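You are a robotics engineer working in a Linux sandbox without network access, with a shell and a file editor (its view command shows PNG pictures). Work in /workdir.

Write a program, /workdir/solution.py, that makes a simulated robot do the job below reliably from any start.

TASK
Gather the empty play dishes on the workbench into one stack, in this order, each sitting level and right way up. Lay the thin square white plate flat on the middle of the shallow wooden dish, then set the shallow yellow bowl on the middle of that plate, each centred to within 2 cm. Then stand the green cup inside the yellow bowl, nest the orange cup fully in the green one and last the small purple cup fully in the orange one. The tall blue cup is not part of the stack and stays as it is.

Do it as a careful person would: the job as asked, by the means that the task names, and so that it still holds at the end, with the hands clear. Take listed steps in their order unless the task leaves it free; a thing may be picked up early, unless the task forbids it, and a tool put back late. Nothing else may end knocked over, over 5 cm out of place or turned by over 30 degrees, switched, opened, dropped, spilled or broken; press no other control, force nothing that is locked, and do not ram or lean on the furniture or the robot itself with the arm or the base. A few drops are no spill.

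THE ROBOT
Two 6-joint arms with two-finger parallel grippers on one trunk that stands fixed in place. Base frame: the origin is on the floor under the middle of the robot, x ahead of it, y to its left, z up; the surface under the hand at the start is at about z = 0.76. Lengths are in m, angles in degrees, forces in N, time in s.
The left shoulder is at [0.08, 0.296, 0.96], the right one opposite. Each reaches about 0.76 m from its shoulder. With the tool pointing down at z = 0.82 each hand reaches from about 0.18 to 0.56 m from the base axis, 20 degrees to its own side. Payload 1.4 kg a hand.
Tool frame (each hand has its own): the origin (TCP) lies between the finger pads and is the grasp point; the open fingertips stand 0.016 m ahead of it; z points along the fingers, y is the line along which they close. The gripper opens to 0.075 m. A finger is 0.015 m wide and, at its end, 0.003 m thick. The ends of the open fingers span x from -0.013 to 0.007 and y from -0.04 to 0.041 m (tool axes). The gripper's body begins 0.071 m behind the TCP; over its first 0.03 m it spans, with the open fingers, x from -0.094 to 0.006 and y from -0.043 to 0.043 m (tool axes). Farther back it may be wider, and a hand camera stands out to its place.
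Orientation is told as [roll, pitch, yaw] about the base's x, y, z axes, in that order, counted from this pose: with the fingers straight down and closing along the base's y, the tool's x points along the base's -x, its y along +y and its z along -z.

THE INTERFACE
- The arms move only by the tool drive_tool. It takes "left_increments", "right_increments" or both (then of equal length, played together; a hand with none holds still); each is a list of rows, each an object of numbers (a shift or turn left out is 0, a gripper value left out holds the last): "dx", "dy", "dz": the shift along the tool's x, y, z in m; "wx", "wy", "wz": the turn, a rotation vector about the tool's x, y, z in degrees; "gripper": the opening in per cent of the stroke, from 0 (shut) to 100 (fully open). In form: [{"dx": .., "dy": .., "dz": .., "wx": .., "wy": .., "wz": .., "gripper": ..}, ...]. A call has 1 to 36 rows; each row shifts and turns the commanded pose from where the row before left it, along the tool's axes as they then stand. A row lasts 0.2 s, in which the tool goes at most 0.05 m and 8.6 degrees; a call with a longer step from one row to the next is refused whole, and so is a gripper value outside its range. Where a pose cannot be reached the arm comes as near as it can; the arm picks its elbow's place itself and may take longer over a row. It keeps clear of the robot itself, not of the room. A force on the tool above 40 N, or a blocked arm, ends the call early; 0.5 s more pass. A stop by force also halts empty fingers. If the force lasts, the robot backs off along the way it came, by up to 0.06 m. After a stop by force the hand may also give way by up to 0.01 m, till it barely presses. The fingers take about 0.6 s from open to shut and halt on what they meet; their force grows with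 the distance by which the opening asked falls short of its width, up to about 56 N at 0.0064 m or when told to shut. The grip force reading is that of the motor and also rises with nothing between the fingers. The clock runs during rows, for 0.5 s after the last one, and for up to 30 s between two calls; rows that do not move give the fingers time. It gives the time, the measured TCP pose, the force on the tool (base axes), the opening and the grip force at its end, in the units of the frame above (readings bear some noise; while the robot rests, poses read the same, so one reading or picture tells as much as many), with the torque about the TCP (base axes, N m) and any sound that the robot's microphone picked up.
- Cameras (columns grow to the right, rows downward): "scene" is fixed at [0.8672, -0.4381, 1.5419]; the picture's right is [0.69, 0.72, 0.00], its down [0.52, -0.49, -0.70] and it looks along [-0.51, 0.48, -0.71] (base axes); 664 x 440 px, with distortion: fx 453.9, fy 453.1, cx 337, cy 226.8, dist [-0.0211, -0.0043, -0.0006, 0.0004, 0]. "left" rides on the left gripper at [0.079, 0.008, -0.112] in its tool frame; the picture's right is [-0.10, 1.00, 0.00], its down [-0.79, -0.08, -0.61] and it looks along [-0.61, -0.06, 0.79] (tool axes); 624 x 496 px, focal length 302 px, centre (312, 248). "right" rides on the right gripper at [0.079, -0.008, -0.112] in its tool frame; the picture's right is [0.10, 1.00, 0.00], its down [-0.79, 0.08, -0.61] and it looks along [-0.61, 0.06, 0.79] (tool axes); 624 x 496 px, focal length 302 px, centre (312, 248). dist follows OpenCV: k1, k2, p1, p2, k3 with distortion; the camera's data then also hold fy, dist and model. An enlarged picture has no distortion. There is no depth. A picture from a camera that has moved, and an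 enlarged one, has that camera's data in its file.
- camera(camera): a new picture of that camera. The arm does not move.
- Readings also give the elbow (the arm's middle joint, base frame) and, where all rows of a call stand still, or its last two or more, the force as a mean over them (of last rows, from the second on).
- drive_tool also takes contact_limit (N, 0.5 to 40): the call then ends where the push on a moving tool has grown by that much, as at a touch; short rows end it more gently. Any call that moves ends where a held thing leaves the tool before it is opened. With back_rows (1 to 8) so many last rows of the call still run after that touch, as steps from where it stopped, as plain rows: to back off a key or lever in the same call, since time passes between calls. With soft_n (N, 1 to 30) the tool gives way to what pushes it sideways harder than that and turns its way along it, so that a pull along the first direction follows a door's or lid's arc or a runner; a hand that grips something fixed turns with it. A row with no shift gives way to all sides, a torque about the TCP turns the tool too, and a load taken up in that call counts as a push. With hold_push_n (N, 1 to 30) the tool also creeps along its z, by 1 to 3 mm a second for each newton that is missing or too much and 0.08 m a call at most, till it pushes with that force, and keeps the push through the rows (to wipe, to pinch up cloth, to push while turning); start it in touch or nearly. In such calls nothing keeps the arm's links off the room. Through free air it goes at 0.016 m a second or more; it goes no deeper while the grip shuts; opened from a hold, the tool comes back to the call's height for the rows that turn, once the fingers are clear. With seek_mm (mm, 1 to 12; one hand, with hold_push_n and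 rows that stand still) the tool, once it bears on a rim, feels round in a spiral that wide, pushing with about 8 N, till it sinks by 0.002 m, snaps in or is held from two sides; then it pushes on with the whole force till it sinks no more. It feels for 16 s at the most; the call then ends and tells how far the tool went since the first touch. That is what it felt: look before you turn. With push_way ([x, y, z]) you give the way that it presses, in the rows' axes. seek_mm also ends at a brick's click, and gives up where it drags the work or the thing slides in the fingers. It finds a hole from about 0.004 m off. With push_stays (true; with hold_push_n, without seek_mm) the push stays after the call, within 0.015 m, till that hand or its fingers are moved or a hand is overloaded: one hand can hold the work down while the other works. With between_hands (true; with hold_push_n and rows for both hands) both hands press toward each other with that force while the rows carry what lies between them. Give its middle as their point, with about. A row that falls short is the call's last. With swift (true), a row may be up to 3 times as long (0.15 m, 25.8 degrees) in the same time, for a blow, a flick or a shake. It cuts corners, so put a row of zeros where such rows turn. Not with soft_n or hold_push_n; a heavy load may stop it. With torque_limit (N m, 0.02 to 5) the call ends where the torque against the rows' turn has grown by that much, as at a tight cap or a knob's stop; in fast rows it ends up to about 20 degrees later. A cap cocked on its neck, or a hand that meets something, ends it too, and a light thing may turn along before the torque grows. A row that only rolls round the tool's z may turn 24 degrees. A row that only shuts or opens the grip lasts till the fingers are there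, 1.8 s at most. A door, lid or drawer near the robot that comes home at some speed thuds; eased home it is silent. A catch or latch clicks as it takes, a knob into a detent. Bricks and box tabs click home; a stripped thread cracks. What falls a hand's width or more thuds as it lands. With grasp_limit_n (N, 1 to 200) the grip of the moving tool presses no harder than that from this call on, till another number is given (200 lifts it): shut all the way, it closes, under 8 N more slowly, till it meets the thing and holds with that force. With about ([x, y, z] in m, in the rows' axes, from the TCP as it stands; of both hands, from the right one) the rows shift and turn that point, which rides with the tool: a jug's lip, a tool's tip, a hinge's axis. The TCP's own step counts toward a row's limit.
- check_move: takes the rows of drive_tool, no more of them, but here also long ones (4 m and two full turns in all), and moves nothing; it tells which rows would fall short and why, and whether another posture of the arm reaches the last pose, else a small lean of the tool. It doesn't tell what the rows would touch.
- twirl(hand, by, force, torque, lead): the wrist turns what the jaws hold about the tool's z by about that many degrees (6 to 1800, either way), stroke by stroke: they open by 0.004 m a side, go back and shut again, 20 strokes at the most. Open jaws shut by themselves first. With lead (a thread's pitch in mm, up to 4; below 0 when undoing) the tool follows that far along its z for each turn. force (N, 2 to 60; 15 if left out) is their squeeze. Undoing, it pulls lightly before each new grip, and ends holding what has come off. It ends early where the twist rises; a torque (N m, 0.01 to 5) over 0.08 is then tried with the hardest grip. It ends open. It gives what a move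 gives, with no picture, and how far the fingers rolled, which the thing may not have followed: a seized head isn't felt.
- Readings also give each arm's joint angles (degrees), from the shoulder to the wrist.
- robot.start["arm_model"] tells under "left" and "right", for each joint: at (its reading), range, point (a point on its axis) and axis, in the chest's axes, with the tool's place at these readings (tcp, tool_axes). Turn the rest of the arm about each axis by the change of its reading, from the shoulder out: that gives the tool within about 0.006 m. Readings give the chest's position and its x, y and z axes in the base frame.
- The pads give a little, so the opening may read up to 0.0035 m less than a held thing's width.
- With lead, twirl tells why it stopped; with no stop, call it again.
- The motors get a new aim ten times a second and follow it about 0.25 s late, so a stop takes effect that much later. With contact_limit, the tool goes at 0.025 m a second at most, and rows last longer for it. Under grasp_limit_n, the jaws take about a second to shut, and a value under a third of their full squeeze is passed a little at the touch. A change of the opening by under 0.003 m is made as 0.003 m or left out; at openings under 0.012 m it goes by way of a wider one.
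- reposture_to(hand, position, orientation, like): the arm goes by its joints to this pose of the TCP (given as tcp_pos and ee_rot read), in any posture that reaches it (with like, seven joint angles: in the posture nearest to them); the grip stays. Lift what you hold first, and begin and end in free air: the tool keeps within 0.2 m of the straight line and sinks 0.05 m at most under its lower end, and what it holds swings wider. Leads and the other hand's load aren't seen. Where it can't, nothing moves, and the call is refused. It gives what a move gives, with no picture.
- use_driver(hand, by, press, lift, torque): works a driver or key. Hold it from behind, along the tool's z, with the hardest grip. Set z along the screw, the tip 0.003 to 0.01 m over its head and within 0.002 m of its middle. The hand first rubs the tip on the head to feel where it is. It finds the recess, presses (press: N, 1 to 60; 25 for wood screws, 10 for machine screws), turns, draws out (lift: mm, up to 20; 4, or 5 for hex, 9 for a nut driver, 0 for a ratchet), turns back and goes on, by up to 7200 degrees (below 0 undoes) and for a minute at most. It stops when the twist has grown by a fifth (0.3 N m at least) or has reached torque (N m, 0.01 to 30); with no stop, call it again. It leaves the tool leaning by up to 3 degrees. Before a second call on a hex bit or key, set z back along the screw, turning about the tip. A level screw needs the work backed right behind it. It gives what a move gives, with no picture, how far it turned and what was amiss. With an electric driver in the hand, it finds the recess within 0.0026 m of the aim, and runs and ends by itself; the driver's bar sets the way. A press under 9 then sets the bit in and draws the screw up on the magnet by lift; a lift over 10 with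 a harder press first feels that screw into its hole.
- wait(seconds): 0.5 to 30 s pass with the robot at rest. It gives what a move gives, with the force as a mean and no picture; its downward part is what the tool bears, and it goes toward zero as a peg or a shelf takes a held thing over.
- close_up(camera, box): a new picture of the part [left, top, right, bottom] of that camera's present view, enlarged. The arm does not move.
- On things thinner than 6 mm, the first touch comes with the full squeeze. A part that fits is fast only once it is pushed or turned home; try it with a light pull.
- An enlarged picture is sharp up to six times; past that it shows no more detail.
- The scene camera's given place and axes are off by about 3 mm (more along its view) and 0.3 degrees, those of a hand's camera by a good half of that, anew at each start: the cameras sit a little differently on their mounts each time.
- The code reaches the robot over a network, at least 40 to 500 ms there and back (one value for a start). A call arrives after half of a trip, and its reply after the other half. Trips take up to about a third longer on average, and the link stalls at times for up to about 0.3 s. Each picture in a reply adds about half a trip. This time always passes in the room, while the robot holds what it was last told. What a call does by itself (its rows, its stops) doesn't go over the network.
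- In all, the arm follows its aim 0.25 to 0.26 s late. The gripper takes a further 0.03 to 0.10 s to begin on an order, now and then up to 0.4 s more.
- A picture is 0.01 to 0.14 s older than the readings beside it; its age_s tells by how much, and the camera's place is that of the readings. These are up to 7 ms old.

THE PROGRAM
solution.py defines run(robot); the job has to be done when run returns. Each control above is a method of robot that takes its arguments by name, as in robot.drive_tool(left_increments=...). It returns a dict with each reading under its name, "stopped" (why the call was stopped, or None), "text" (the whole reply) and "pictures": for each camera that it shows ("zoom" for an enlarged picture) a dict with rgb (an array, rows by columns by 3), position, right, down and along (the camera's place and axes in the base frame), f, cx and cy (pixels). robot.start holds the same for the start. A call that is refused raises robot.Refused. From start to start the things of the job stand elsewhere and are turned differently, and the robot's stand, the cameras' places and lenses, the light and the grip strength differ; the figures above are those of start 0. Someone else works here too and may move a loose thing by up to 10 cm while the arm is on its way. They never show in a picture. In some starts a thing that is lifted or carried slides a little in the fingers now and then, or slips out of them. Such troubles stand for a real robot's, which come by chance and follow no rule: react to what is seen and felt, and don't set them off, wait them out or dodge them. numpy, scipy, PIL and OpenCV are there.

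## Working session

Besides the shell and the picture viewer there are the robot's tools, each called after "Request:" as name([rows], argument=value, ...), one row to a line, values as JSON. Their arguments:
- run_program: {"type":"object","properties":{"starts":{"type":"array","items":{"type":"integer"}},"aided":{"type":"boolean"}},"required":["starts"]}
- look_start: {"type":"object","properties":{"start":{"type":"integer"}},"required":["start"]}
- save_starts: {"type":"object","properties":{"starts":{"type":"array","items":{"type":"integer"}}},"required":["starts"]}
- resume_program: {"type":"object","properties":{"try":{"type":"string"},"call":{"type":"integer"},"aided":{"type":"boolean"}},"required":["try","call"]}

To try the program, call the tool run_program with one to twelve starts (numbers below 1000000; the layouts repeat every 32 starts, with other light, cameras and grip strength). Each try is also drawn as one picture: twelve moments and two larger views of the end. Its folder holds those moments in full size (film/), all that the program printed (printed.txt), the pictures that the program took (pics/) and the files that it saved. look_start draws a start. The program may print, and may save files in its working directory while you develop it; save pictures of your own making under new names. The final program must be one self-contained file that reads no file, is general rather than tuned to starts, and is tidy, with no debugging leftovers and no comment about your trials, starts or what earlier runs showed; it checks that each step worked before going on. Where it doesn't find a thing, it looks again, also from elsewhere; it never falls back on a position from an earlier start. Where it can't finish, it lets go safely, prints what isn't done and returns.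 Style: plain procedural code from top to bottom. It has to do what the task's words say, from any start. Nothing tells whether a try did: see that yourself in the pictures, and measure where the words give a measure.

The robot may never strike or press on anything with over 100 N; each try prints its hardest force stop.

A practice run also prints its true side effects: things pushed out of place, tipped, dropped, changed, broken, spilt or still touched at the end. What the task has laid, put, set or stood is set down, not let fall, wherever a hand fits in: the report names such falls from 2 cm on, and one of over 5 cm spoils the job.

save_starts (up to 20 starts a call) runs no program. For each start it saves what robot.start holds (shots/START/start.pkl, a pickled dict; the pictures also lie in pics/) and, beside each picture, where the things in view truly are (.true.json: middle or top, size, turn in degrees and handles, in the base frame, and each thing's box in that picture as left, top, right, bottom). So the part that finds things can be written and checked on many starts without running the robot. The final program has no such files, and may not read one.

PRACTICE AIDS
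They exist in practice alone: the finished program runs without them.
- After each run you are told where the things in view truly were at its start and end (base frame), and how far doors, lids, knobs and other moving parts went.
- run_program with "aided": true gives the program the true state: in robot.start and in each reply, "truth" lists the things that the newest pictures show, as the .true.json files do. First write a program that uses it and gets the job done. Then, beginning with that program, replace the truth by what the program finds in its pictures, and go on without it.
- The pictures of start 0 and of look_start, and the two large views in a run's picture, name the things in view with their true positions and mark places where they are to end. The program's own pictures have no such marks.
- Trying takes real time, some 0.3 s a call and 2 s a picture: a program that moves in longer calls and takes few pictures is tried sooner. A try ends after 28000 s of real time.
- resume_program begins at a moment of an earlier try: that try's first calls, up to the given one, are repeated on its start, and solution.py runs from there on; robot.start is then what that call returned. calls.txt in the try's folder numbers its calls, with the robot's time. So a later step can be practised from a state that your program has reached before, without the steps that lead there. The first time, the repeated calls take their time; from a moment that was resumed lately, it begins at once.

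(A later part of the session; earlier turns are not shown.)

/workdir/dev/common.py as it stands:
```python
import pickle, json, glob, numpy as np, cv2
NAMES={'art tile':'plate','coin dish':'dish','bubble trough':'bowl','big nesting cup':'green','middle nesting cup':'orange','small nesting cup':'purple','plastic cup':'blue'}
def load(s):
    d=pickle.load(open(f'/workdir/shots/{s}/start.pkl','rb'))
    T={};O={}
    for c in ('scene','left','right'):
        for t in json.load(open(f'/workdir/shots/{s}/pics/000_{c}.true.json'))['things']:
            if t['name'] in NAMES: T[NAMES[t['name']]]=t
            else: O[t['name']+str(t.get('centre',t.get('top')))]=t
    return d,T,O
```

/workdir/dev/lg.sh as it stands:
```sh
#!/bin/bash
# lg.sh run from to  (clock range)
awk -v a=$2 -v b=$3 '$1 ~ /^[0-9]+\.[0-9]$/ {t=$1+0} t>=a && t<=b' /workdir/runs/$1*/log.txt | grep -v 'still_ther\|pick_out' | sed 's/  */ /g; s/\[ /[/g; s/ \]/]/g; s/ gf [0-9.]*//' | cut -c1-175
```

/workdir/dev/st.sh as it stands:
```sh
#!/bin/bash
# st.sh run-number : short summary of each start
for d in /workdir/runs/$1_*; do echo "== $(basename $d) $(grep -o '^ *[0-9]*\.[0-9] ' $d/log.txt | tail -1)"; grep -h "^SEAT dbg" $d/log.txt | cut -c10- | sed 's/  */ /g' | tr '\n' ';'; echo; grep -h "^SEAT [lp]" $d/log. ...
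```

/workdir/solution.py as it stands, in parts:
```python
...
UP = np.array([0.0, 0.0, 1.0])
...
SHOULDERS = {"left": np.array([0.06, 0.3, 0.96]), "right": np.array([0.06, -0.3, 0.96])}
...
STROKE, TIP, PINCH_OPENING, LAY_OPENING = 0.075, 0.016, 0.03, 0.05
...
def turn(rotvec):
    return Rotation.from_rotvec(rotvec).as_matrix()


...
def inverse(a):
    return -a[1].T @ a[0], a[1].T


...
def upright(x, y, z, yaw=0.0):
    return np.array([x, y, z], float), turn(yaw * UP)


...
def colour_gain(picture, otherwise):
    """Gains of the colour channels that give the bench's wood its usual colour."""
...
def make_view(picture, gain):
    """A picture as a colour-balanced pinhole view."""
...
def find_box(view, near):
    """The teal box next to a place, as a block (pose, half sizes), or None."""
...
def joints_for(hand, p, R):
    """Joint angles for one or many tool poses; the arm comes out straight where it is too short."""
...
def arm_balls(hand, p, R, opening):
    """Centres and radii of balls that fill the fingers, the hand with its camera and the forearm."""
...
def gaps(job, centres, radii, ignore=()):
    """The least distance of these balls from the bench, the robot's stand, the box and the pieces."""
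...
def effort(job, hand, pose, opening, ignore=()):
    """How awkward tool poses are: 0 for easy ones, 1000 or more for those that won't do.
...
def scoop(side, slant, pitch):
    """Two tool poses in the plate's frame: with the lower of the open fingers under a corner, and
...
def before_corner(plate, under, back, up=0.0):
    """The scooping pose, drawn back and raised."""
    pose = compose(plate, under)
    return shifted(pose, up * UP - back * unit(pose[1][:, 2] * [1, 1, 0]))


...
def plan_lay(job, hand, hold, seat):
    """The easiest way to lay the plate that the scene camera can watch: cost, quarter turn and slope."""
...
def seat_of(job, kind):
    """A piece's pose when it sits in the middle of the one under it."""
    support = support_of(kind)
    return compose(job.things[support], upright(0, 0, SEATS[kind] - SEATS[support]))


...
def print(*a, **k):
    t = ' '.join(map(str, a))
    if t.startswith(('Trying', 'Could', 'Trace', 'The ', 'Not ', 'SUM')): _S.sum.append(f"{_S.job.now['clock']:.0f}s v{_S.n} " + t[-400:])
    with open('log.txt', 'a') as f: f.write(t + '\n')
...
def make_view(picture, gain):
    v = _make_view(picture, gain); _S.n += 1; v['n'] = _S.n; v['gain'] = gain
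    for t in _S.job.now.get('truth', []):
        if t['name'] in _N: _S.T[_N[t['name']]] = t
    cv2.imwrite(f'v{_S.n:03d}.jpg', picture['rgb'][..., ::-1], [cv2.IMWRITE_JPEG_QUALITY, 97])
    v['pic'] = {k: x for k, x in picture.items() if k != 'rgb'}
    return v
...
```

Request:
run_program(starts=[8,5,13,14,9,10], aided=true)

```text
start 8: the program ran to its end; ended at 348 s after 196 calls; force stops 0; side effects: none; picture: runs/017_start8/film.png
truly, at the start (base frame, m): art tile middle [0.6, -0.2, 0.862], turned 90.0 degrees; coin dish middle [0.534, 0.059, 0.766], turned 13.0 degrees; bubble trough middle [0.598, 0.389, 0.781], turned -162.0 degrees; big nesting cup middle [0.442, 0.508, 0.79], turned -49.0 degrees; bubble cup top [0.598, 0.389, 0.764], turned -162.0 degrees; middle nesting cup middle [0.452, 0.352, 0.788], turned -173.0 degrees; small nesting cup middle [0.543, 0.273, 0.786], turned 90.0 degrees; nest cup top [0.452, 0.352, 0.764], turned -173.0 degrees; plastic cup middle [0.6, -0.2, 0.81], turned 90.0 degrees; rechargeable cell middle [0.697, -0.295, 0.791], turned -90.0 degrees; cell tester test button middle [0.71, -0.2, 0.789], slid to -0.0 (shut 0.0, open 0.003); rechargeable cell middle [0.739, -0.295, 0.791], turned -90.0 degrees; circuit board contact flap middle [0.76, -0.402, 0.83], turned to -0.0 degrees (shut 0.0, open 115.0); cell rack middle [0.76, -0.295, 0.769], turned -90.0 degrees; cell tester middle [0.75, -0.2, 0.798], turned -90.0 degrees; rechargeable cell middle [0.781, -0.295, 0.791], turned -90.0 degrees
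truly, at the end (base frame, m): art tile middle [0.544, 0.061, 0.766], turned 96.0 degrees; coin dish middle [0.534, 0.059, 0.766], turned 13.0 degrees; bubble trough middle [0.546, 0.057, 0.789], turned 154.0 degrees; big nesting cup middle [0.546, 0.059, 0.806], turned -63.0 degrees; bubble cup top [0.546, 0.057, 0.772], turned 154.0 degrees; middle nesting cup middle [0.545, 0.059, 0.808], turned -130.0 degrees; nest cup top [0.547, 0.057, 0.78], turned -63.0 degrees; small nesting cup middle [0.543, 0.059, 0.81], turned 100.0 degrees; nest cup top [0.545, 0.057, 0.784], turned -130.0 degrees
truly, parts that move: cell tester test button slides from 0 (shut) to 3 (open) mm: -0 at the start, -0 to -0 on the way, -0 at the end; circuit board contact flap turns from 0 (shut) to 115 (open) degrees: -0 at the start, -0 to -0 on the way, -0 at the end; disc polisher lid turns from 0 (shut) to 100 (open) degrees: -0 at the start, -0 to -0 on the way, -0 at the end; disc polisher crank turns from 0 (shut) to 360 (open) degrees: 0 at the start, 0 to 0 on the way, 0 at the end; counting coin bank reset button slides from 0 (shut) to 3 (open) mm: -0 at the start, -0 to -0 on the way, -0 at the end; cell tester contact flap turns from 0 (shut) to 115 (open) degrees: -0 at the start, -0 to -0 on the way, -0 at the end; orange bench drawer slides from 0 (shut) to 400 (open) mm: 0 at the start, 0 to 0 on the way, 0 at the end; toy safe number button slides from 0 (shut) to 3 (open) mm: -0 at the start, -0 to -0 on the way, -0 at the end
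152s v31 Trying again: the green is not where it was.
168s v34 Trying again: the green is not where it was.
348s v67 Not done: the green is tilted by 5 degrees.

start 5: the program ran to its end; ended at 306 s after 181 calls; force stops 0; side effects: none; picture: runs/017_start5/film.png
truly, at the start (base frame, m): art tile middle [0.6, -0.25, 0.862], turned 90.0 degrees; coin dish middle [0.552, 0.117, 0.766], turned 8.0 degrees; bubble trough middle [0.565, 0.394, 0.781], turned -78.0 degrees; big nesting cup middle [0.433, 0.398, 0.79], turned -66.0 degrees; bubble cup top [0.565, 0.394, 0.764], turned -78.0 degrees; middle nesting cup middle [0.412, 0.178, 0.788], turned 12.0 degrees; nest cup top [0.433, 0.398, 0.764], turned -66.0 degrees; small nesting cup middle [0.489, 0.279, 0.786], turned 23.0 degrees; nest cup top [0.412, 0.178, 0.764], turned 12.0 degrees; plastic cup middle [0.6, -0.25, 0.81], turned 90.0 degrees; rechargeable cell middle [0.697, -0.345, 0.791], turned -90.0 degrees; cell tester test button middle [0.71, -0.25, 0.789], slid to -0.0 (shut 0.0, open 0.003); rechargeable cell middle [0.739, -0.345, 0.791], turned -90.0 degrees; cell tester middle [0.75, -0.25, 0.798], turned -90.0 degrees; cell rack middle [0.76, -0.345, 0.769], turned -90.0 degrees; cell tester contact flap middle [0.79, -0.25, 0.84], turned to -0.0 degrees (shut 0.0, open 115.0)
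truly, at the end (base frame, m): art tile middle [0.554, 0.111, 0.766], turned 88.0 degrees; coin dish middle [0.552, 0.117, 0.766], turned 8.0 degrees; bubble trough middle [0.557, 0.11, 0.788], turned -99.0 degrees; big nesting cup middle [0.558, 0.111, 0.806], turned 0.0 degrees; bubble cup top [0.557, 0.11, 0.772], turned -99.0 degrees; middle nesting cup middle [0.558, 0.113, 0.808], turned -28.0 degrees; nest cup top [0.557, 0.109, 0.78], turned 0.0 degrees; small nesting cup middle [0.558, 0.114, 0.81], turned 66.0 degrees; nest cup top [0.557, 0.111, 0.784], turned -28.0 degrees
truly, parts that move: cell tester test button slides from 0 (shut) to 3 (open) mm: -0 at the start, -0 to -0 on the way, -0 at the end; cell tester contact flap turns from 0 (shut) to 115 (open) degrees: -0 at the start, -0 to -0 on the way, -0 at the end; circuit board contact flap turns from 0 (shut) to 115 (open) degrees: -0 at the start, -0 to -0 on the way, -0 at the end; disc polisher lid turns from 0 (shut) to 100 (open) degrees: -0 at the start, -0 to -0 on the way, -0 at the end; disc polisher crank turns from 0 (shut) to 360 (open) degrees: 0 at the start, 0 to 0 on the way, 0 at the end; orange bench drawer slides from 0 (shut) to 400 (open) mm: 0 at the start, 0 to 0 on the way, 0 at the end; toy safe number button slides from 0 (shut) to 3 (open) mm: -0 at the start, -0 to -0 on the way, -0 at the end; counting coin bank reset button slides from 0 (shut) to 3 (open) mm: -0 at the start, -0 to -0 on the way, -0 at the end
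191s v45 Trying again: the orange is not where it was.
306s v67 Not done: the green is tilted by 6 degrees.

start 13: the program ran to its end; ended at 159 s after 77 calls; force stops 0; side effects: bubble cup is still touched; picture: runs/017_start13/film.png
truly, at the start (base frame, m): art tile middle [0.6, -0.3, 0.862], turned 90.0 degrees; coin dish middle [0.595, -0.114, 0.766], turned 1.0 degrees; bubble trough middle [0.6, 0.189, 0.781], turned 90.0 degrees; big nesting cup middle [0.499, 0.367, 0.79], turned 66.0 degrees; bubble cup top [0.6, 0.189, 0.764], turned 90.0 degrees; middle nesting cup middle [0.427, -0.051, 0.788], turned -120.0 degrees; nest cup top [0.499, 0.367, 0.764], turned 66.0 degrees; small nesting cup middle [0.5, 0.075, 0.786], turned 51.0 degrees; nest cup top [0.427, -0.051, 0.764], turned -120.0 degrees; plastic cup middle [0.6, -0.3, 0.81], turned 90.0 degrees
truly, at the end (base frame, m): art tile middle [0.602, -0.115, 0.766], turned 101.0 degrees; coin dish middle [0.595, -0.114, 0.766], turned 1.0 degrees; bubble trough middle [0.603, 0.184, 0.812], turned 85.0 degrees; big nesting cup middle [0.499, 0.367, 0.79], turned 66.0 degrees; bubble cup top [0.603, 0.184, 0.796], turned 85.0 degrees; middle nesting cup middle [0.425, -0.05, 0.788], turned -120.0 degrees; small nesting cup middle [0.5, 0.075, 0.786], turned 51.0 degrees; nest cup top [0.425, -0.05, 0.764], turned -120.0 degrees; game disc middle [0.74, 0.169, 0.791], turned -90.0 degrees; disc stand middle [0.74, 0.169, 0.778], turned 90.0 degrees; disc polisher lid middle [0.756, -0.011, 0.849], turned to -0.0 degrees (shut 0.0, open 100.0); disc polisher middle [0.76, -0.011, 0.801], turned -90.0 degrees; orange bench drawer middle [0.599, 0.21, 0.584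], slid to 0.0 (shut 0.0, open 0.4); disc polisher crank middle [0.76, -0.111, 0.822], turned to 0.0 degrees (shut 0.0, open 360.0); toy safe number button middle [0.954, 0.287, 0.895], slid to -0.0 (shut 0.0, open 0.003); counting coin bank reset button middle [0.976, 0.063, 0.913], slid to -0.0 (shut 0.0, open 0.003)
truly, parts that move: cell tester test button slides from 0 (shut) to 3 (open) mm: -0 at the start, -0 to -0 on the way, -0 at the end; circuit board contact flap turns from 0 (shut) to 115 (open) degrees: -0 at the start, -0 to -0 on the way, -0 at the end; cell tester contact flap turns from 0 (shut) to 115 (open) degrees: -0 at the start, -0 to -0 on the way, -0 at the end; disc polisher crank turns from 0 (shut) to 360 (open) degrees: 0 at the start, 0 to 0 on the way, 0 at the end; disc polisher lid turns from 0 (shut) to 100 (open) degrees: -0 at the start, -0 to -0 on the way, -0 at the end; orange bench drawer slides from 0 (shut) to 400 (open) mm: 0 at the start, 0 to 0 on the way, 0 at the end; toy safe number button slides from 0 (shut) to 3 (open) mm: -0 at the start, -0 to -0 on the way, -0 at the end; counting coin bank reset button slides from 0 (shut) to 3 (open) mm: -0 at the start, -0 to -0 on the way, -0 at the end
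117s v25 Trying again: the plate is not where it was.
133s v27 Trying again: the left arm cannot follow its way.
149s v30 Trying again: the plate is not where it was.
158s v32 4, in plan_pinch
    taking = take_effort(job, hand, kind, poses)
  File "solution.py", line 987, in take_effort
    ignore = ORDER if in_stack(job, kind) else [kind]
                      ~~~~~~~~^^^^^^^^^^^
  File "solution.py", line 1168, in in_stack
    return np.linalg.norm(job.things[kind][0][:2] - job.things["dish"][0][:2]) < 0.05
                          ~~~~~~~~~~^^^^^^
KeyError: 'bowl'

start 14: the program ran to its end; ended at 235 s after 126 calls; force stops 0; side effects: none; picture: runs/017_start14/film.png
truly, at the start (base frame, m): art tile middle [0.212, -0.566, 0.862], turned 45.0 degrees; coin dish middle [0.395, -0.344, 0.766], turned 77.0 degrees; bubble trough middle [0.585, -0.199, 0.781], turned -36.0 degrees; big nesting cup middle [0.492, -0.035, 0.79], turned -26.0 degrees; bubble cup top [0.585, -0.199, 0.764], turned -36.0 degrees; middle nesting cup middle [0.318, -0.198, 0.788], turned 3.0 degrees; nest cup top [0.492, -0.035, 0.764], turned -26.0 degrees; small nesting cup middle [0.401, -0.136, 0.786], turned -73.0 degrees; nest cup top [0.318, -0.198, 0.764], turned 3.0 degrees; plastic cup middle [0.212, -0.566, 0.81], turned 45.0 degrees; cell tester test button middle [0.29, -0.643, 0.789], slid to -0.0 (shut 0.0, open 0.003); rechargeable cell middle [0.214, -0.701, 0.791], turned -135.0 degrees; cell tester contact flap middle [0.347, -0.7, 0.84], turned to -0.0 degrees (shut 0.0, open 115.0); rechargeable cell middle [0.243, -0.731, 0.791], turned -135.0 degrees; cell tester middle [0.318, -0.672, 0.798], turned -135.0 degrees; rechargeable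 cell middle [0.273, -0.761, 0.791], turned -135.0 degrees
truly, at the end (base frame, m): art tile middle [0.208, -0.591, 0.862], turned 50.0 degrees; coin dish middle [0.395, -0.344, 0.766], turned 77.0 degrees; bubble trough middle [0.585, -0.199, 0.781], turned -36.0 degrees; big nesting cup middle [0.492, -0.035, 0.79], turned -26.0 degrees; bubble cup top [0.585, -0.199, 0.764], turned -36.0 degrees; middle nesting cup middle [0.318, -0.198, 0.788], turned 3.0 degrees; small nesting cup middle [0.401, -0.136, 0.786], turned -73.0 degrees; nest cup top [0.318, -0.198, 0.764], turned 3.0 degrees; plastic cup middle [0.212, -0.566, 0.81], turned 45.0 degrees; disc polisher crank middle [0.442, -0.562, 0.822], turned to 0.0 degrees (shut 0.0, open 360.0); cell tester contact flap middle [0.347, -0.7, 0.84], turned to -0.0 degrees (shut 0.0, open 115.0); cell tester test button middle [0.29, -0.643, 0.789], slid to -0.0 (shut 0.0, open 0.003); disc polisher lid middle [0.511, -0.488, 0.849], turned to -0.0 degrees (shut 0.0, open 100.0); cell tester middle [0.318, -0.672, 0.798], turned -135.0 degrees; rechargeable cell middle [0.214, -0.701, 0.791], turned -135.0 degrees; rechargeable cell middle [0.243, -0.731, 0.791], turned -135.0 degrees
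truly, parts that move: cell tester test button slides from 0 (shut) to 3 (open) mm: -0 at the start, -0 to -0 on the way, -0 at the end; cell tester contact flap turns from 0 (shut) to 115 (open) degrees: -0 at the start, -0 to -0 on the way, -0 at the end; disc polisher crank turns from 0 (shut) to 360 (open) degrees: 0 at the start, 0 to 0 on the way, 0 at the end; disc polisher lid turns from 0 (shut) to 100 (open) degrees: -0 at the start, -0 to -0 on the way, -0 at the end
46s v13 Trying again: the plate is not seen in the fingers.
74s v25 Trying again: the plate is not where it was.
122s v33 Trying again: the plate is not seen in the fingers.
150s v40 Trying again: the plate is not where it was.
177s v46 Trying again: the plate is not where it was.
201s v52 Trying again: the plate is not where it was.
227s v58 Trying again: the plate is not where it was.
235s v58 Not done: the plate is not in the stack; the bowl is not in the stack; the green is not in the stack; the orange is not in the stack; the purple is not in the stack.

start 9: the program ran to its end; ended at 315 s after 190 calls; force stops 0; side effects: none; picture: runs/017_start9/film.png
truly, at the start (base frame, m): art tile middle [0.55, -0.25, 0.862], turned 90.0 degrees; coin dish middle [0.53, -0.009, 0.766], turned 162.0 degrees; bubble trough middle [0.554, 0.225, 0.781], turned 170.0 degrees; big nesting cup middle [0.428, 0.395, 0.79], turned -7.0 degrees; bubble cup top [0.554, 0.225, 0.764], turned 170.0 degrees; middle nesting cup middle [0.392, 0.166, 0.788], turned 35.0 degrees; nest cup top [0.428, 0.395, 0.764], turned -7.0 degrees; small nesting cup middle [0.367, 0.296, 0.786], turned -4.0 degrees; nest cup top [0.392, 0.166, 0.764], turned 35.0 degrees; plastic cup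 middle [0.55, -0.25, 0.81], turned 90.0 degrees; rechargeable cell middle [0.647, -0.345, 0.791], turned -90.0 degrees; cell tester test button middle [0.66, -0.25, 0.789], slid to -0.0 (shut 0.0, open 0.003); rechargeable cell middle [0.689, -0.345, 0.791], turned -90.0 degrees; cell tester middle [0.7, -0.25, 0.798], turned -90.0 degrees; cell rack middle [0.71, -0.345, 0.769], turned -90.0 degrees; cell tester contact flap middle [0.74, -0.25, 0.84], turned to -0.0 degrees (shut 0.0, open 115.0)
truly, at the end (base frame, m): art tile middle [0.53, 0.002, 0.766], turned 156.0 degrees; coin dish middle [0.53, -0.009, 0.766], turned 162.0 degrees; bubble trough middle [0.538, 0.0, 0.789], turned 153.0 degrees; big nesting cup middle [0.537, 0.0, 0.806], turned 39.0 degrees; bubble cup top [0.538, 0.0, 0.772], turned 153.0 degrees; middle nesting cup middle [0.536, 0.0, 0.808], turned 113.0 degrees; nest cup top [0.539, 0.0, 0.78], turned 39.0 degrees; small nesting cup middle [0.534, 0.0, 0.81], turned 44.0 degrees; nest cup top [0.537, 0.0, 0.784], turned 113.0 degrees
truly, parts that move: cell tester test button slides from 0 (shut) to 3 (open) mm: -0 at the start, -0 to -0 on the way, -0 at the end; cell tester contact flap turns from 0 (shut) to 115 (open) degrees: -0 at the start, -0 to -0 on the way, -0 at the end; disc polisher lid turns from 0 (shut) to 100 (open) degrees: -0 at the start, -0 to -0 on the way, -0 at the end; disc polisher crank turns from 0 (shut) to 360 (open) degrees: 0 at the start, 0 to 0 on the way, 0 at the end; coin bank drawer slides from 0 (shut) to 85 (open) mm: 0 at the start, 0 to 0 on the way, 0 at the end; toy safe door turns from 0 (shut) to 110 (open) degrees: 0 at the start, 0 to 0 on the way, 0 at the end; yellow bench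 drawer slides from 0 (shut) to 400 (open) mm: 0 at the start, 0 to 0 on the way, 0 at the end; toy safe number button slides from 0 (shut) to 3 (open) mm: -0 at the start, -0 to -0 on the way, -0 at the end
315s v64 Not done: the green is tilted by 4 degrees.

start 10: the program ran to its end; ended at 382 s after 189 calls; force stops 0; side effects: none; picture: runs/017_start10/film.png
truly, at the start (base frame, m): art tile middle [0.55, -0.25, 0.862], turned 90.0 degrees; coin dish middle [0.519, -0.071, 0.766], turned -67.0 degrees; bubble trough middle [0.55, 0.11, 0.781], turned 90.0 degrees; big nesting cup middle [0.48, 0.234, 0.79], turned -80.0 degrees; bubble cup top [0.55, 0.11, 0.764], turned 90.0 degrees; middle nesting cup middle [0.357, -0.028, 0.788], turned 82.0 degrees; nest cup top [0.48, 0.234, 0.764], turned -80.0 degrees; small nesting cup middle [0.374, 0.08, 0.786], turned -99.0 degrees; nest cup top [0.357, -0.028, 0.764], turned 82.0 degrees; plastic cup middle [0.55, -0.25, 0.81], turned 90.0 degrees; game disc middle [0.69, 0.09, 0.791], turned -90.0 degrees
truly, at the end (base frame, m): art tile middle [0.528, -0.069, 0.766], turned 107.0 degrees; coin dish middle [0.519, -0.071, 0.766], turned -67.0 degrees; bubble trough middle [0.529, -0.075, 0.789], turned 62.0 degrees; big nesting cup middle [0.529, -0.073, 0.807], turned -68.0 degrees; bubble cup top [0.529, -0.075, 0.772], turned 62.0 degrees; middle nesting cup middle [0.528, -0.074, 0.809], turned 112.0 degrees; nest cup top [0.529, -0.075, 0.781], turned -68.0 degrees; small nesting cup middle [0.528, -0.072, 0.811], turned -84.0 degrees; nest cup top [0.528, -0.075, 0.785], turned 112.0 degrees
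truly, parts that move: disc polisher lid turns from 0 (shut) to 100 (open) degrees: -0 at the start, -0 to -0 on the way, -0 at the end; counting coin bank reset button slides from 0 (shut) to 3 (open) mm: -0 at the start, -0 to -0 on the way, -0 at the end; disc polisher crank turns from 0 (shut) to 360 (open) degrees: 0 at the start, 0 to 0 on the way, 0 at the end; cell tester contact flap turns from 0 (shut) to 115 (open) degrees: -0 at the start, -0 to -0 on the way, -0 at the end; cell tester test button slides from 0 (shut) to 3 (open) mm: -0 at the start, -0 to -0 on the way, -0 at the end; orange bench drawer slides from 0 (shut) to 400 (open) mm: 0 at the start, 0 to 0 on the way, 0 at the end
242s v43 Trying again: the orange is not where it was.
381s v65 The stack is complete.
```

```bash
cd /workdir/dev; ./st.sh 017; ./lg.sh 017_start14 0 76 | awk '!/sight|watch/ || !seen[$1 $2]++'
```

```text
== 017_start10  381.3 
[15. 4. 40.] 61 111.0;[9. 2. 0.] 0 107.0;[9. 2. 0.] 0 107.0;
pl 10/9mm 0/0d
pl 9/9mm 0/0d | bo 3/2mm 0/0d
level [-0.2 0.9 1.2] 0.2 2 [ 1. 1. 18.]
 bo 6/6mm 0/0d | gr 2/1mm 3/3d
 bo 6/6mm 0/0d | gr 2/1mm 3/3d
 gr 2/1mm 3/3d | or 4/1mm 4/3d z4
 or 4/1mm 4/4d z5 | pu 4/2mm 5/4d z3
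END pl 9/9mm 0/0d | bo 6/6mm 0/0d | gr 2/2mm 4/4d | or 4/1mm 4/4d z5 | pu 4/2mm 5/4d z3
== 017_start13  157.9 
[ 6. 1. 29.] 41 94.0;[ 7. -1. 0.] 0 101.0;[ 7. -1. 0.] 0 101.0;
pl 7/7mm 0/0d
pl 7/7mm 0/0d
pl 7/7mm 0/0d
pl 7/7mm 0/0d
END pl 7/7mm 0/0d
== 017_start14  234.8 

END 
== 017_start5  305.8 
[-1. 2. 39.] 49 99.0;[ 1. -6. 0.] 0 88.0;[ 1. -6. 0.] 0 88.0;
pl 6/6mm 0/0d
pl 6/6mm 0/0d | bo 4/4mm 0/0d
level [ 1.4 -0.2 1. ] 0.6 0 [ 0. 0. 18.]
 bo 4/4mm 0/0d | gr 2/1mm 2/2d
 bo 4/4mm 0/0d | gr 2/1mm 2/2d
 gr 1/2mm 6/7d | or 4/2mm 8/7d z5
 or 4/2mm 7/7d z6 | pu 3/1mm 8/7d z4
END pl 6/6mm 0/0d | bo 4/3mm 0/0d | gr 1/1mm 6/7d | or 4/2mm 7/7d z6 | pu 3/1mm 8/7d z4
== 017_start8  347.8 
[15. 3. 36.] 55 104.0;[10. 2. 0.] 0 96.0;[10. 2. 0.] 0 96.0;
pl 11/10mm 0/0d
pl 11/10mm 0/0d | bo 2/2mm 0/0d
pl 11/10mm 0/0d | bo 2/2mm 0/0d
pl 11/10mm 0/0d | bo 2/2mm 0/0d
level [-1.2 0.4 1.4] 0.4 2 [ 0. 1. 18.]
 bo 5/5mm 0/0d | gr 1/1mm 4/4d
 gr 2/1mm 5/3d | or 2/1mm 3/3d z6
 or 2/1mm 4/4d z6 | pu 3/2mm 3/4d z5
END pl 11/10mm 0/0d | bo 4/4mm 0/0d | gr 2/2mm 5/4d | or 2/1mm 4/4d z6 | pu 3/2mm 3/4d z5
== 017_start9  314.7 
[ 5. 14. 38.] 54 162.0;[ 0. 11. 0.] 0 156.0;[ 0. 11. 0.] 0 156.0;
pl 11/11mm 0/0d
pl 11/11mm 0/0d | bo 3/4mm 0/0d
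level [-0.1 -0.1 1.9] 0.2 1 [ 0. 0. 19.]
 bo 8/8mm 0/0d | gr 1/1mm 4/3d
 gr 1/1mm 4/4d | or 2/1mm 4/4d z4
 or 3/1mm 4/4d z4 | pu 4/2mm 4/4d z4
END pl 11/11mm 0/0d | bo 8/8mm 0/0d | gr 1/1mm 4/4d | or 3/1mm 4/4d z4 | pu 4/2mm 4/4d z4
 4.5 park:travel l rows 19 at [286.3 525.5 1069.] miss [-0.1 -0.9 0.2] F [-0.4 -0.1 -0.8] open 75.0 q [45 0 85 70 0 0] 
 8.7 park:travel r rows 18 at [285.8 -524.9 1069.2] miss [-0.6 1.5 0.4] F [-1.2 -0.2 -1.9] open 75.0 q [-45 0 85 70 0 0] 
 17.4 take_plate:travel r rows 20 at [227.9 -471.5 976.] miss [0.6 -1.9 -2.8] F [0.8 -1. 1.7] open 75.0 q [-8 8 123 69 -66 20] 
 v009 sight plate a 0.95 s 0.86 dp [3. -5.2 0.9] dr [-2. -2.9 1.3] | true [212. -566. 862.] tilt 0 err [2.8 -1.3 0.9]
 error right [5. 0.7 1.5] [2. 2.9 -1.3]
 21.1 take_plate:reach r rows 13 at [226.7 -470.3 889.6] miss [-0.7 -0.7 0.8] F [0.8 -1.2 1.5] open 75.0 q [-7 17 136 42 -69 20] 
 v010 sight plate a 0.84 s 1.00 dp [-0.3 -0.8 0.] dr [0.8 0.1 -0.] | true [212. -566. 862.] tilt 0 err [-0.4 3. 0.]
 error right [5.2 1.9 0.3] [1.2 2.9 -1.2]
 22.7 take_plate:reach r rows 4 at [223.6 -488.6 890.9] miss [1.7 0.3 2.1] F [3.5 2.2 -2.8] open 75.0 q [-12 12 140 29 -69 6] 
 v011 sight plate a 0.87 s 1.00 dp [-1. -0.9 2.6] dr [0.5 -0. -0.1] | true [212. -566. 862.] tilt 0 err [-1.2 2.9 2.6]
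 error right [6.1 3.1 -3.] [0.8 2.9 -1.1]
 24.5 take_plate:reach r rows 5 at [217. -505. 889.3] miss [-0.5 -0.8 0.6] F [2.9 1.9 -0.7] open 75.0 q [-17 10 143 19 -68 -6] 
 25.9 take_plate:reach r rows 4 at [213.3 -517.4 889.7] miss [-0.4 0.3 1.] F [3.2 1.3 -0.8] open 75.0 q [-20 8 145 11 -67 -13] 
 v012 sight plate a 0.77 s 0.97 dp [-2. -0.4 1.3] dr [-0.6 -0.8 0.1] | true [212. -566. 862.] tilt 0 err [-2.1 3.4 1.3]
 error right [8.6 3.3 -3.9] [1.3 3.7 -1.3]
 27.7 take_plate:grip r rows 4 at [215.8 -517.5 887.8] miss [2.1 0.2 -1.] F [3.7 0.8 -0.8] open 52.0 q [-20 8 146 10 -67 -14] 
 29.3 take_plate:drive r rows 5 at [215.8 -507.6 902.5] miss [-0.6 0.4 -1.2] F [-0.5 -1.9 -2.2] open 52.0 q [-18 5 143 21 -67 -8] 
 32.7 take_plate:grip r rows 8 at [216.2 -507.5 904.1] miss [-0.2 0.5 0.4] F [-0.4 -1. -1.7] open 0.0 q [-18 5 143 21 -68 -8] 
 34.5 take_plate:drive r rows 6 at [216.3 -507.2 937.2] miss [0.1 0.3 -1.9] F [0.2 -0.1 -2.2] open 0.0 q [-18 -1 140 30 -68 -8] 
 42.4 lay_plate:travel r rows 36 at [356.4 -404. 986.1] miss [-24.8 -27.6 102.9] F [3.8 -0.6 2.] open 0.0 q [-24 -13 117 53 22 -92] 
 45.8 lay_plate:travel r rows 14 at [379.7 -376.1 880.2] miss [-1.5 0.3 -3.] F [1.1 0.7 1.8] open 0.0 q [-26 -5 140 22 36 -106] 
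 v013 watch_plat plate a 0.01 s 0.89 dp [1.8 -3.2 0.2] dr [-0.2 -0. 0.8] | true [209. -580. 862.] tilt 0 err [200.8 232.4 -20.9]
Trying again: the plate is not seen in the fingers.
 47.3 back_off:grip r rows 3 at [379.6 -376.1 880.1] miss [-1.6 0.3 -3.1] F [1.5 0.4 1.7] open 0.0 q [-26 -5 140 22 36 -106] 
 48.3 back_off:drive r rows 2 at [379.5 -376.1 880.1] miss [-0.2 0. -0.1] F [0.4 1.2 2.4] open 0.0 q [-26 -5 140 22 36 -106] 
 54.7 park:travel r rows 29 at [286.1 -526.7 1068.1] miss [-0.3 -0.4 -0.7] F [-0.6 1.8 -0.3] open 0.0 q [-48 -4 89 66 4 -3] 
 64.4 find:travel l rows 31 at [271.4 119.3 1050.] miss [-1.8 -1.8 -1.6] F [-1.9 3.4 -2.2] open 75.0 q [-40 5 82 84 -1 0] 
 74.1 take_plate:travel l rows 35 at [224.3 -340.3 979.2] miss [1.7 1.6 2.2] F [-0.6 3.4 1.1] open 75.0 q [-66 51 81 -31 -54 99] 
 v025 sight plate a 0.01 s 0.89 dp [-1.4 0. 2.5] dr [-0.1 0.1 -0.1] | true [209. -580. 862.] tilt 0 err [-50.3 153.7 2.5]
Trying again: the plate is not where it was.
```

```bash
cd /workdir/dev; python3 show.py 017_start14 3 9 10 11 12 23; grep -a "pick_out\|still_th" ../runs/017_start14/log.txt | grep plate | head -14 | sed 's/  */ /g' | cut -c1-150
```

```text
 v002 pick_out plate a 0.66 s 1.00 dp [ 3.1 -1.2 -0.2] dr [-0. -0. -5.3] | true [ 212. -566. 862.] tilt 0 err [ 3.1 6.8 -0.2]
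 v001 still_ther plate a 0.96 s 1.00 dp [-3. -2.8 0.1] dr [-0. 0. 0.1] | true [ 212. -566. 862.] tilt 0 err [0.1 4.1 0.1]
 v001 still_ther plate a 0.96 s 1.00 dp [-2.3 -2. 0.1] dr [-0. 0. 4.2] | true [ 212. -566. 862.] tilt 0 err [-0.1 3.8 0.1]
 v016 pick_out plate a 0.51 s 1.00 dp [ 1.6 -5. -0.1] dr [-0.4 0.2 8.9] | true [ 209. -580. 862.] tilt 0 err [ 0.7 5. -0.1]
 v017 pick_out plate a 0.50 s 1.00 dp [ 4.4 -0.8 -0.1] dr [-0. -0. -0.3] | true [ 209. -580. 862.] tilt 0 err [-76.6 969.2 -0.1]
 v018 pick_out plate a 0.32 s 1.00 dp [13.5 -1. -0.2] dr [ 0. -0. 19.5] | true [ 209. -580. 862.] tilt 0 err [ 96.5 405. -0.2]
 v019 pick_out plate a 0.51 s 1.00 dp [ 2.9 -4.6 0. ] dr [-0. 0. -0.4] | true [ 209. -580. 862.] tilt 0 err [-82.1 201.4 0. ]
 v020 pick_out plate a 0.30 s 1.00 dp [-1.9 -0.7 0. ] dr [-0. -0. -0.4] | true [ 209. -580. 862.] tilt 0 err [ -42.9 329.3 -100. ]
 v021 pick_out plate a 0.30 s 1.00 dp [ 4.3 1.2 -0. ] dr [-0. -0. 4.2] | true [ 209. -580. 862.] tilt 0 err [ -40.7 727.2 -100. ]
 v022 pick_out plate a 0.24 s 1.00 dp [10.5 -3. -0.2] dr [-0. -0. -6.9] | true [ 209. -580. 862.] tilt 0 err [ -22.5 955. -100.2]
 v023 pick_out plate a 0.25 s 0.83 dp [ 0.6 -2.6 0. ] dr [-0. -0. 3.9] | true [ 209. -580. 862.] tilt 0 err [ 151.6 539.4 -100. ]
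 v024 pick_out plate a 0.69 s 0.80 dp [ 0.1 -0.4 0. ] dr [ 0. 0. -0.8] | true [ 209. -580. 862.] tilt 0 err [-48.9 153.6 0. ]
 v026 still_ther plate a 0.08 s 1.00 dp [ 0.9 1.3 -0. ] dr [-0. -0. 1.1] | true [ 209. -580. 862.] tilt 0 err [-48. 154.9 -0. ]
 v026 still_ther plate a 0.21 s 1.00 dp [-2.4 3.1 0. ] dr [ 0. -0. -1.3] | true [ 209. -580. 862.] tilt 0 err [-76.3 179.7 0. ]
```

View /tmp/a.png

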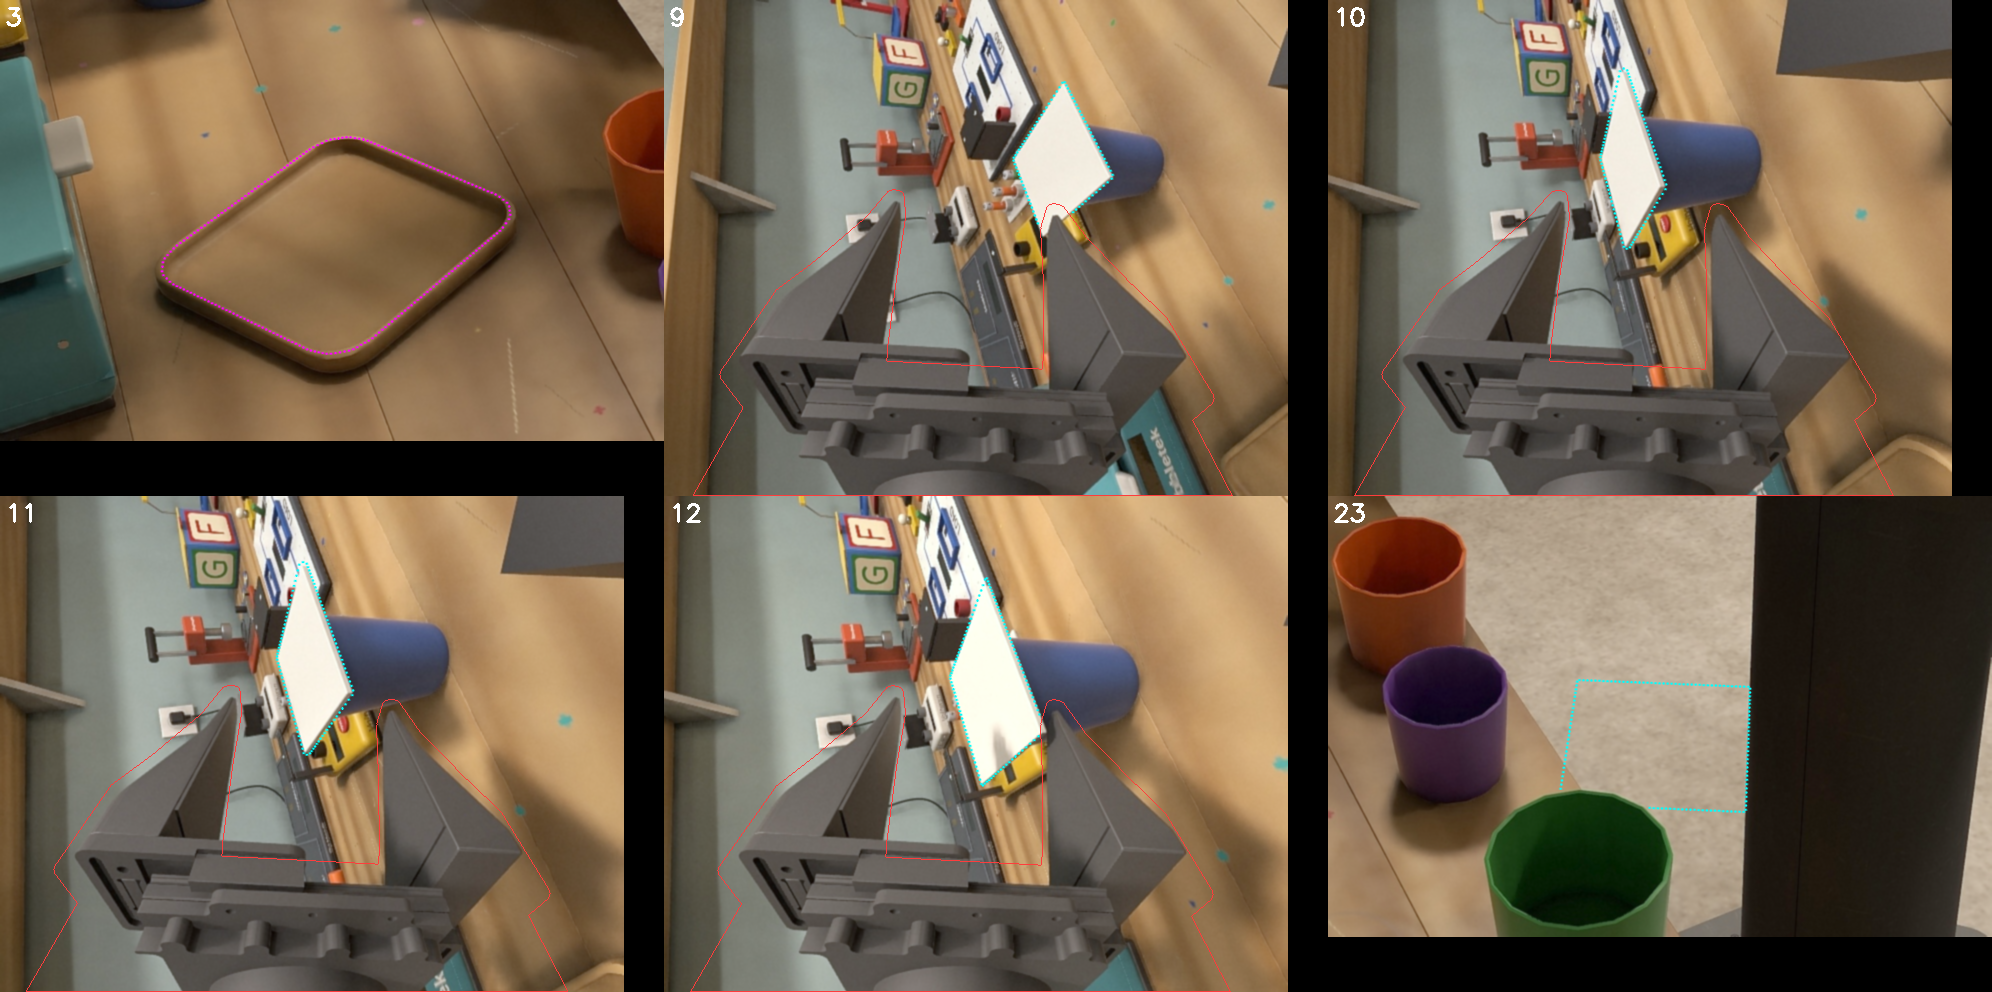

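```bash
cd /workdir/dev; awk '$2>24 && $2<30' ../runs/017_start14/calls.txt | tr '\n' ';'; echo; cat > /tmp/t.py <<'E'
for f in ('p1_head','p2_vision','p3_arm','p4_look','p5_steps'): exec(open(f'/workdir/dev/{f}.py').read())
from common import load
np.set_printoptions(precision=0,suppress=True,linewidth=220)
import sys
for s in map(int,sys.argv[1:]):
    d,T,O=load(s); pic=d['pictures']['scene']; v=make_view(pic,colour_gain(pic,np.ones(3)))
    job=SimpleNamespace(scene=v,things={k:upright(*t['centre'][:2],t['foot_top_z'][0],np.radians(t['yaw'])) for k,t in T.items()},held=None,kind='plate',tried={'plate':[]})
    job.error = {hand: (np.zeros(3), np.eye(3)) for hand in SHOULDERS}; job.box=find_box(v,job.things['dish'][0])
    p,R=job.things['plate']; rows=[]
    for hand in SHOULDERS:
      for side in (1,-1):
        for slant in (20,30,45,60,70):
            later=plan_lay(job,hand,inverse(scoop(side,np.radians(slant),0)[1]),seat_of(job,'plate'))[0]
            for pitch in (6,10,14,18,22):
                under,cl=scoop(side,np.radians(slant),np.radians(pitch))
                for q in range(4):
                    pl=p,R@turn(q*np.pi/2*UP)
                    ps=before_corner(pl,under,0.05,0.09),before_corner(pl,under,0.05),before_corner(pl,under,0.0)
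                    c=[effort(job,hand,x,STROKE,('plate','blue')) for x in ps]
                    g=[gaps(job,*arm_balls(hand,*x,STROKE),('plate','blue'))*1000 for x in ps]
                    if c[2]<1000 or (g[2]>-10 and abs(joints_for(hand,*ps[2])[3:5]).max()<85 and joints_for(hand,*ps[2])[2]>30 and abs(joints_for(hand,*ps[2])[5])<115): rows.append((pitch,c[0]+c[2]+later,hand,side,slant,np.array(c),np.array(g),later,joints_for(hand,*ps[2])))
    for pitch in (6,10,14,18,22):
        for r in sorted([r for r in rows if r[0]==pitch],key=lambda r:r[1])[:2]: print(s,*[f'{x:.1f}' if isinstance(x,float) else x for x in r])
E
cp /tmp/t.py t16.py; python3 t16.py 14
cat > x1.py <<'E'
import numpy as np
N = {'art tile':'plate','plastic cup':'blue'}
def run(robot):
    def T(tag, q):
        r = robot.close_up(camera='scene', box=[0,0,664,440])
        print(tag, q['right_opening'], [((np.array(t['centre'])*1000).round().astype(int).tolist(), t['tilt'], t['yaw']) for t in r['truth'] if t['name'] in N], q['right_tcp_pos'])
    def D(rows, **k):
        return robot.drive_tool(right_increments=rows, **k)
    for o in (68, 60, 52, 40, 28, 16, 8, 0):
        T(o, D([{'gripper': o/0.75}, {'dx': 0.0}]))
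E
cp x1.py ../solution.py
```

```text
17 24.5 s drive_tool;18 25.9 s drive_tool;19 26.0 s camera;20 27.7 s drive_tool;21 29.3 s drive_tool;
14 6 1015.8 right -1 20 [1006. 1006.    3.] [79. 49. 42.] 6.6 [-17.  42. 117.  74. -80.  54.]
14 6 1018.2 right -1 30 [1007.    4.    4.] [45. 41. 35.] 7.0 [-15.  25. 139.  20. -84.   4.]
14 10 1013.9 right -1 20 [1006.    4.    1.] [78. 49. 42.] 6.6 [-18.  35. 122.  59. -78.  37.]
14 10 1016.5 right -1 30 [1006.    1.    3.] [46. 45. 43.] 7.0 [-16.  21. 141.  14. -80.  -3.]
14 14 12.1 right -1 30 [3. 1. 2.] [47. 45. 51.] 7.0 [-17.  18. 142.  13. -76.  -7.]
14 14 360.0 right -1 45 [4. 7. 6.] [13.  9. 45.] 349.7 [-15.  11. 164. -43. -69. -49.]
14 18 9.8 right -1 30 [1. 1. 2.] [50. 46. 57.] 7.0 [-18.  15. 142.  13. -72. -10.]
14 18 358.0 right -1 45 [3. 6. 5.] [20. 12. 49.] 349.7 [-17.   6. 162. -30. -65. -45.]
14 22 8.9 right -1 30 [0. 1. 2.] [54. 46. 58.] 7.0 [-20.  12. 142.  14. -68. -12.]
14 22 10.5 right -1 20 [3. 0. 0.] [80. 50. 46.] 6.6 [-21.  21. 129.  39. -68.  10.]
```

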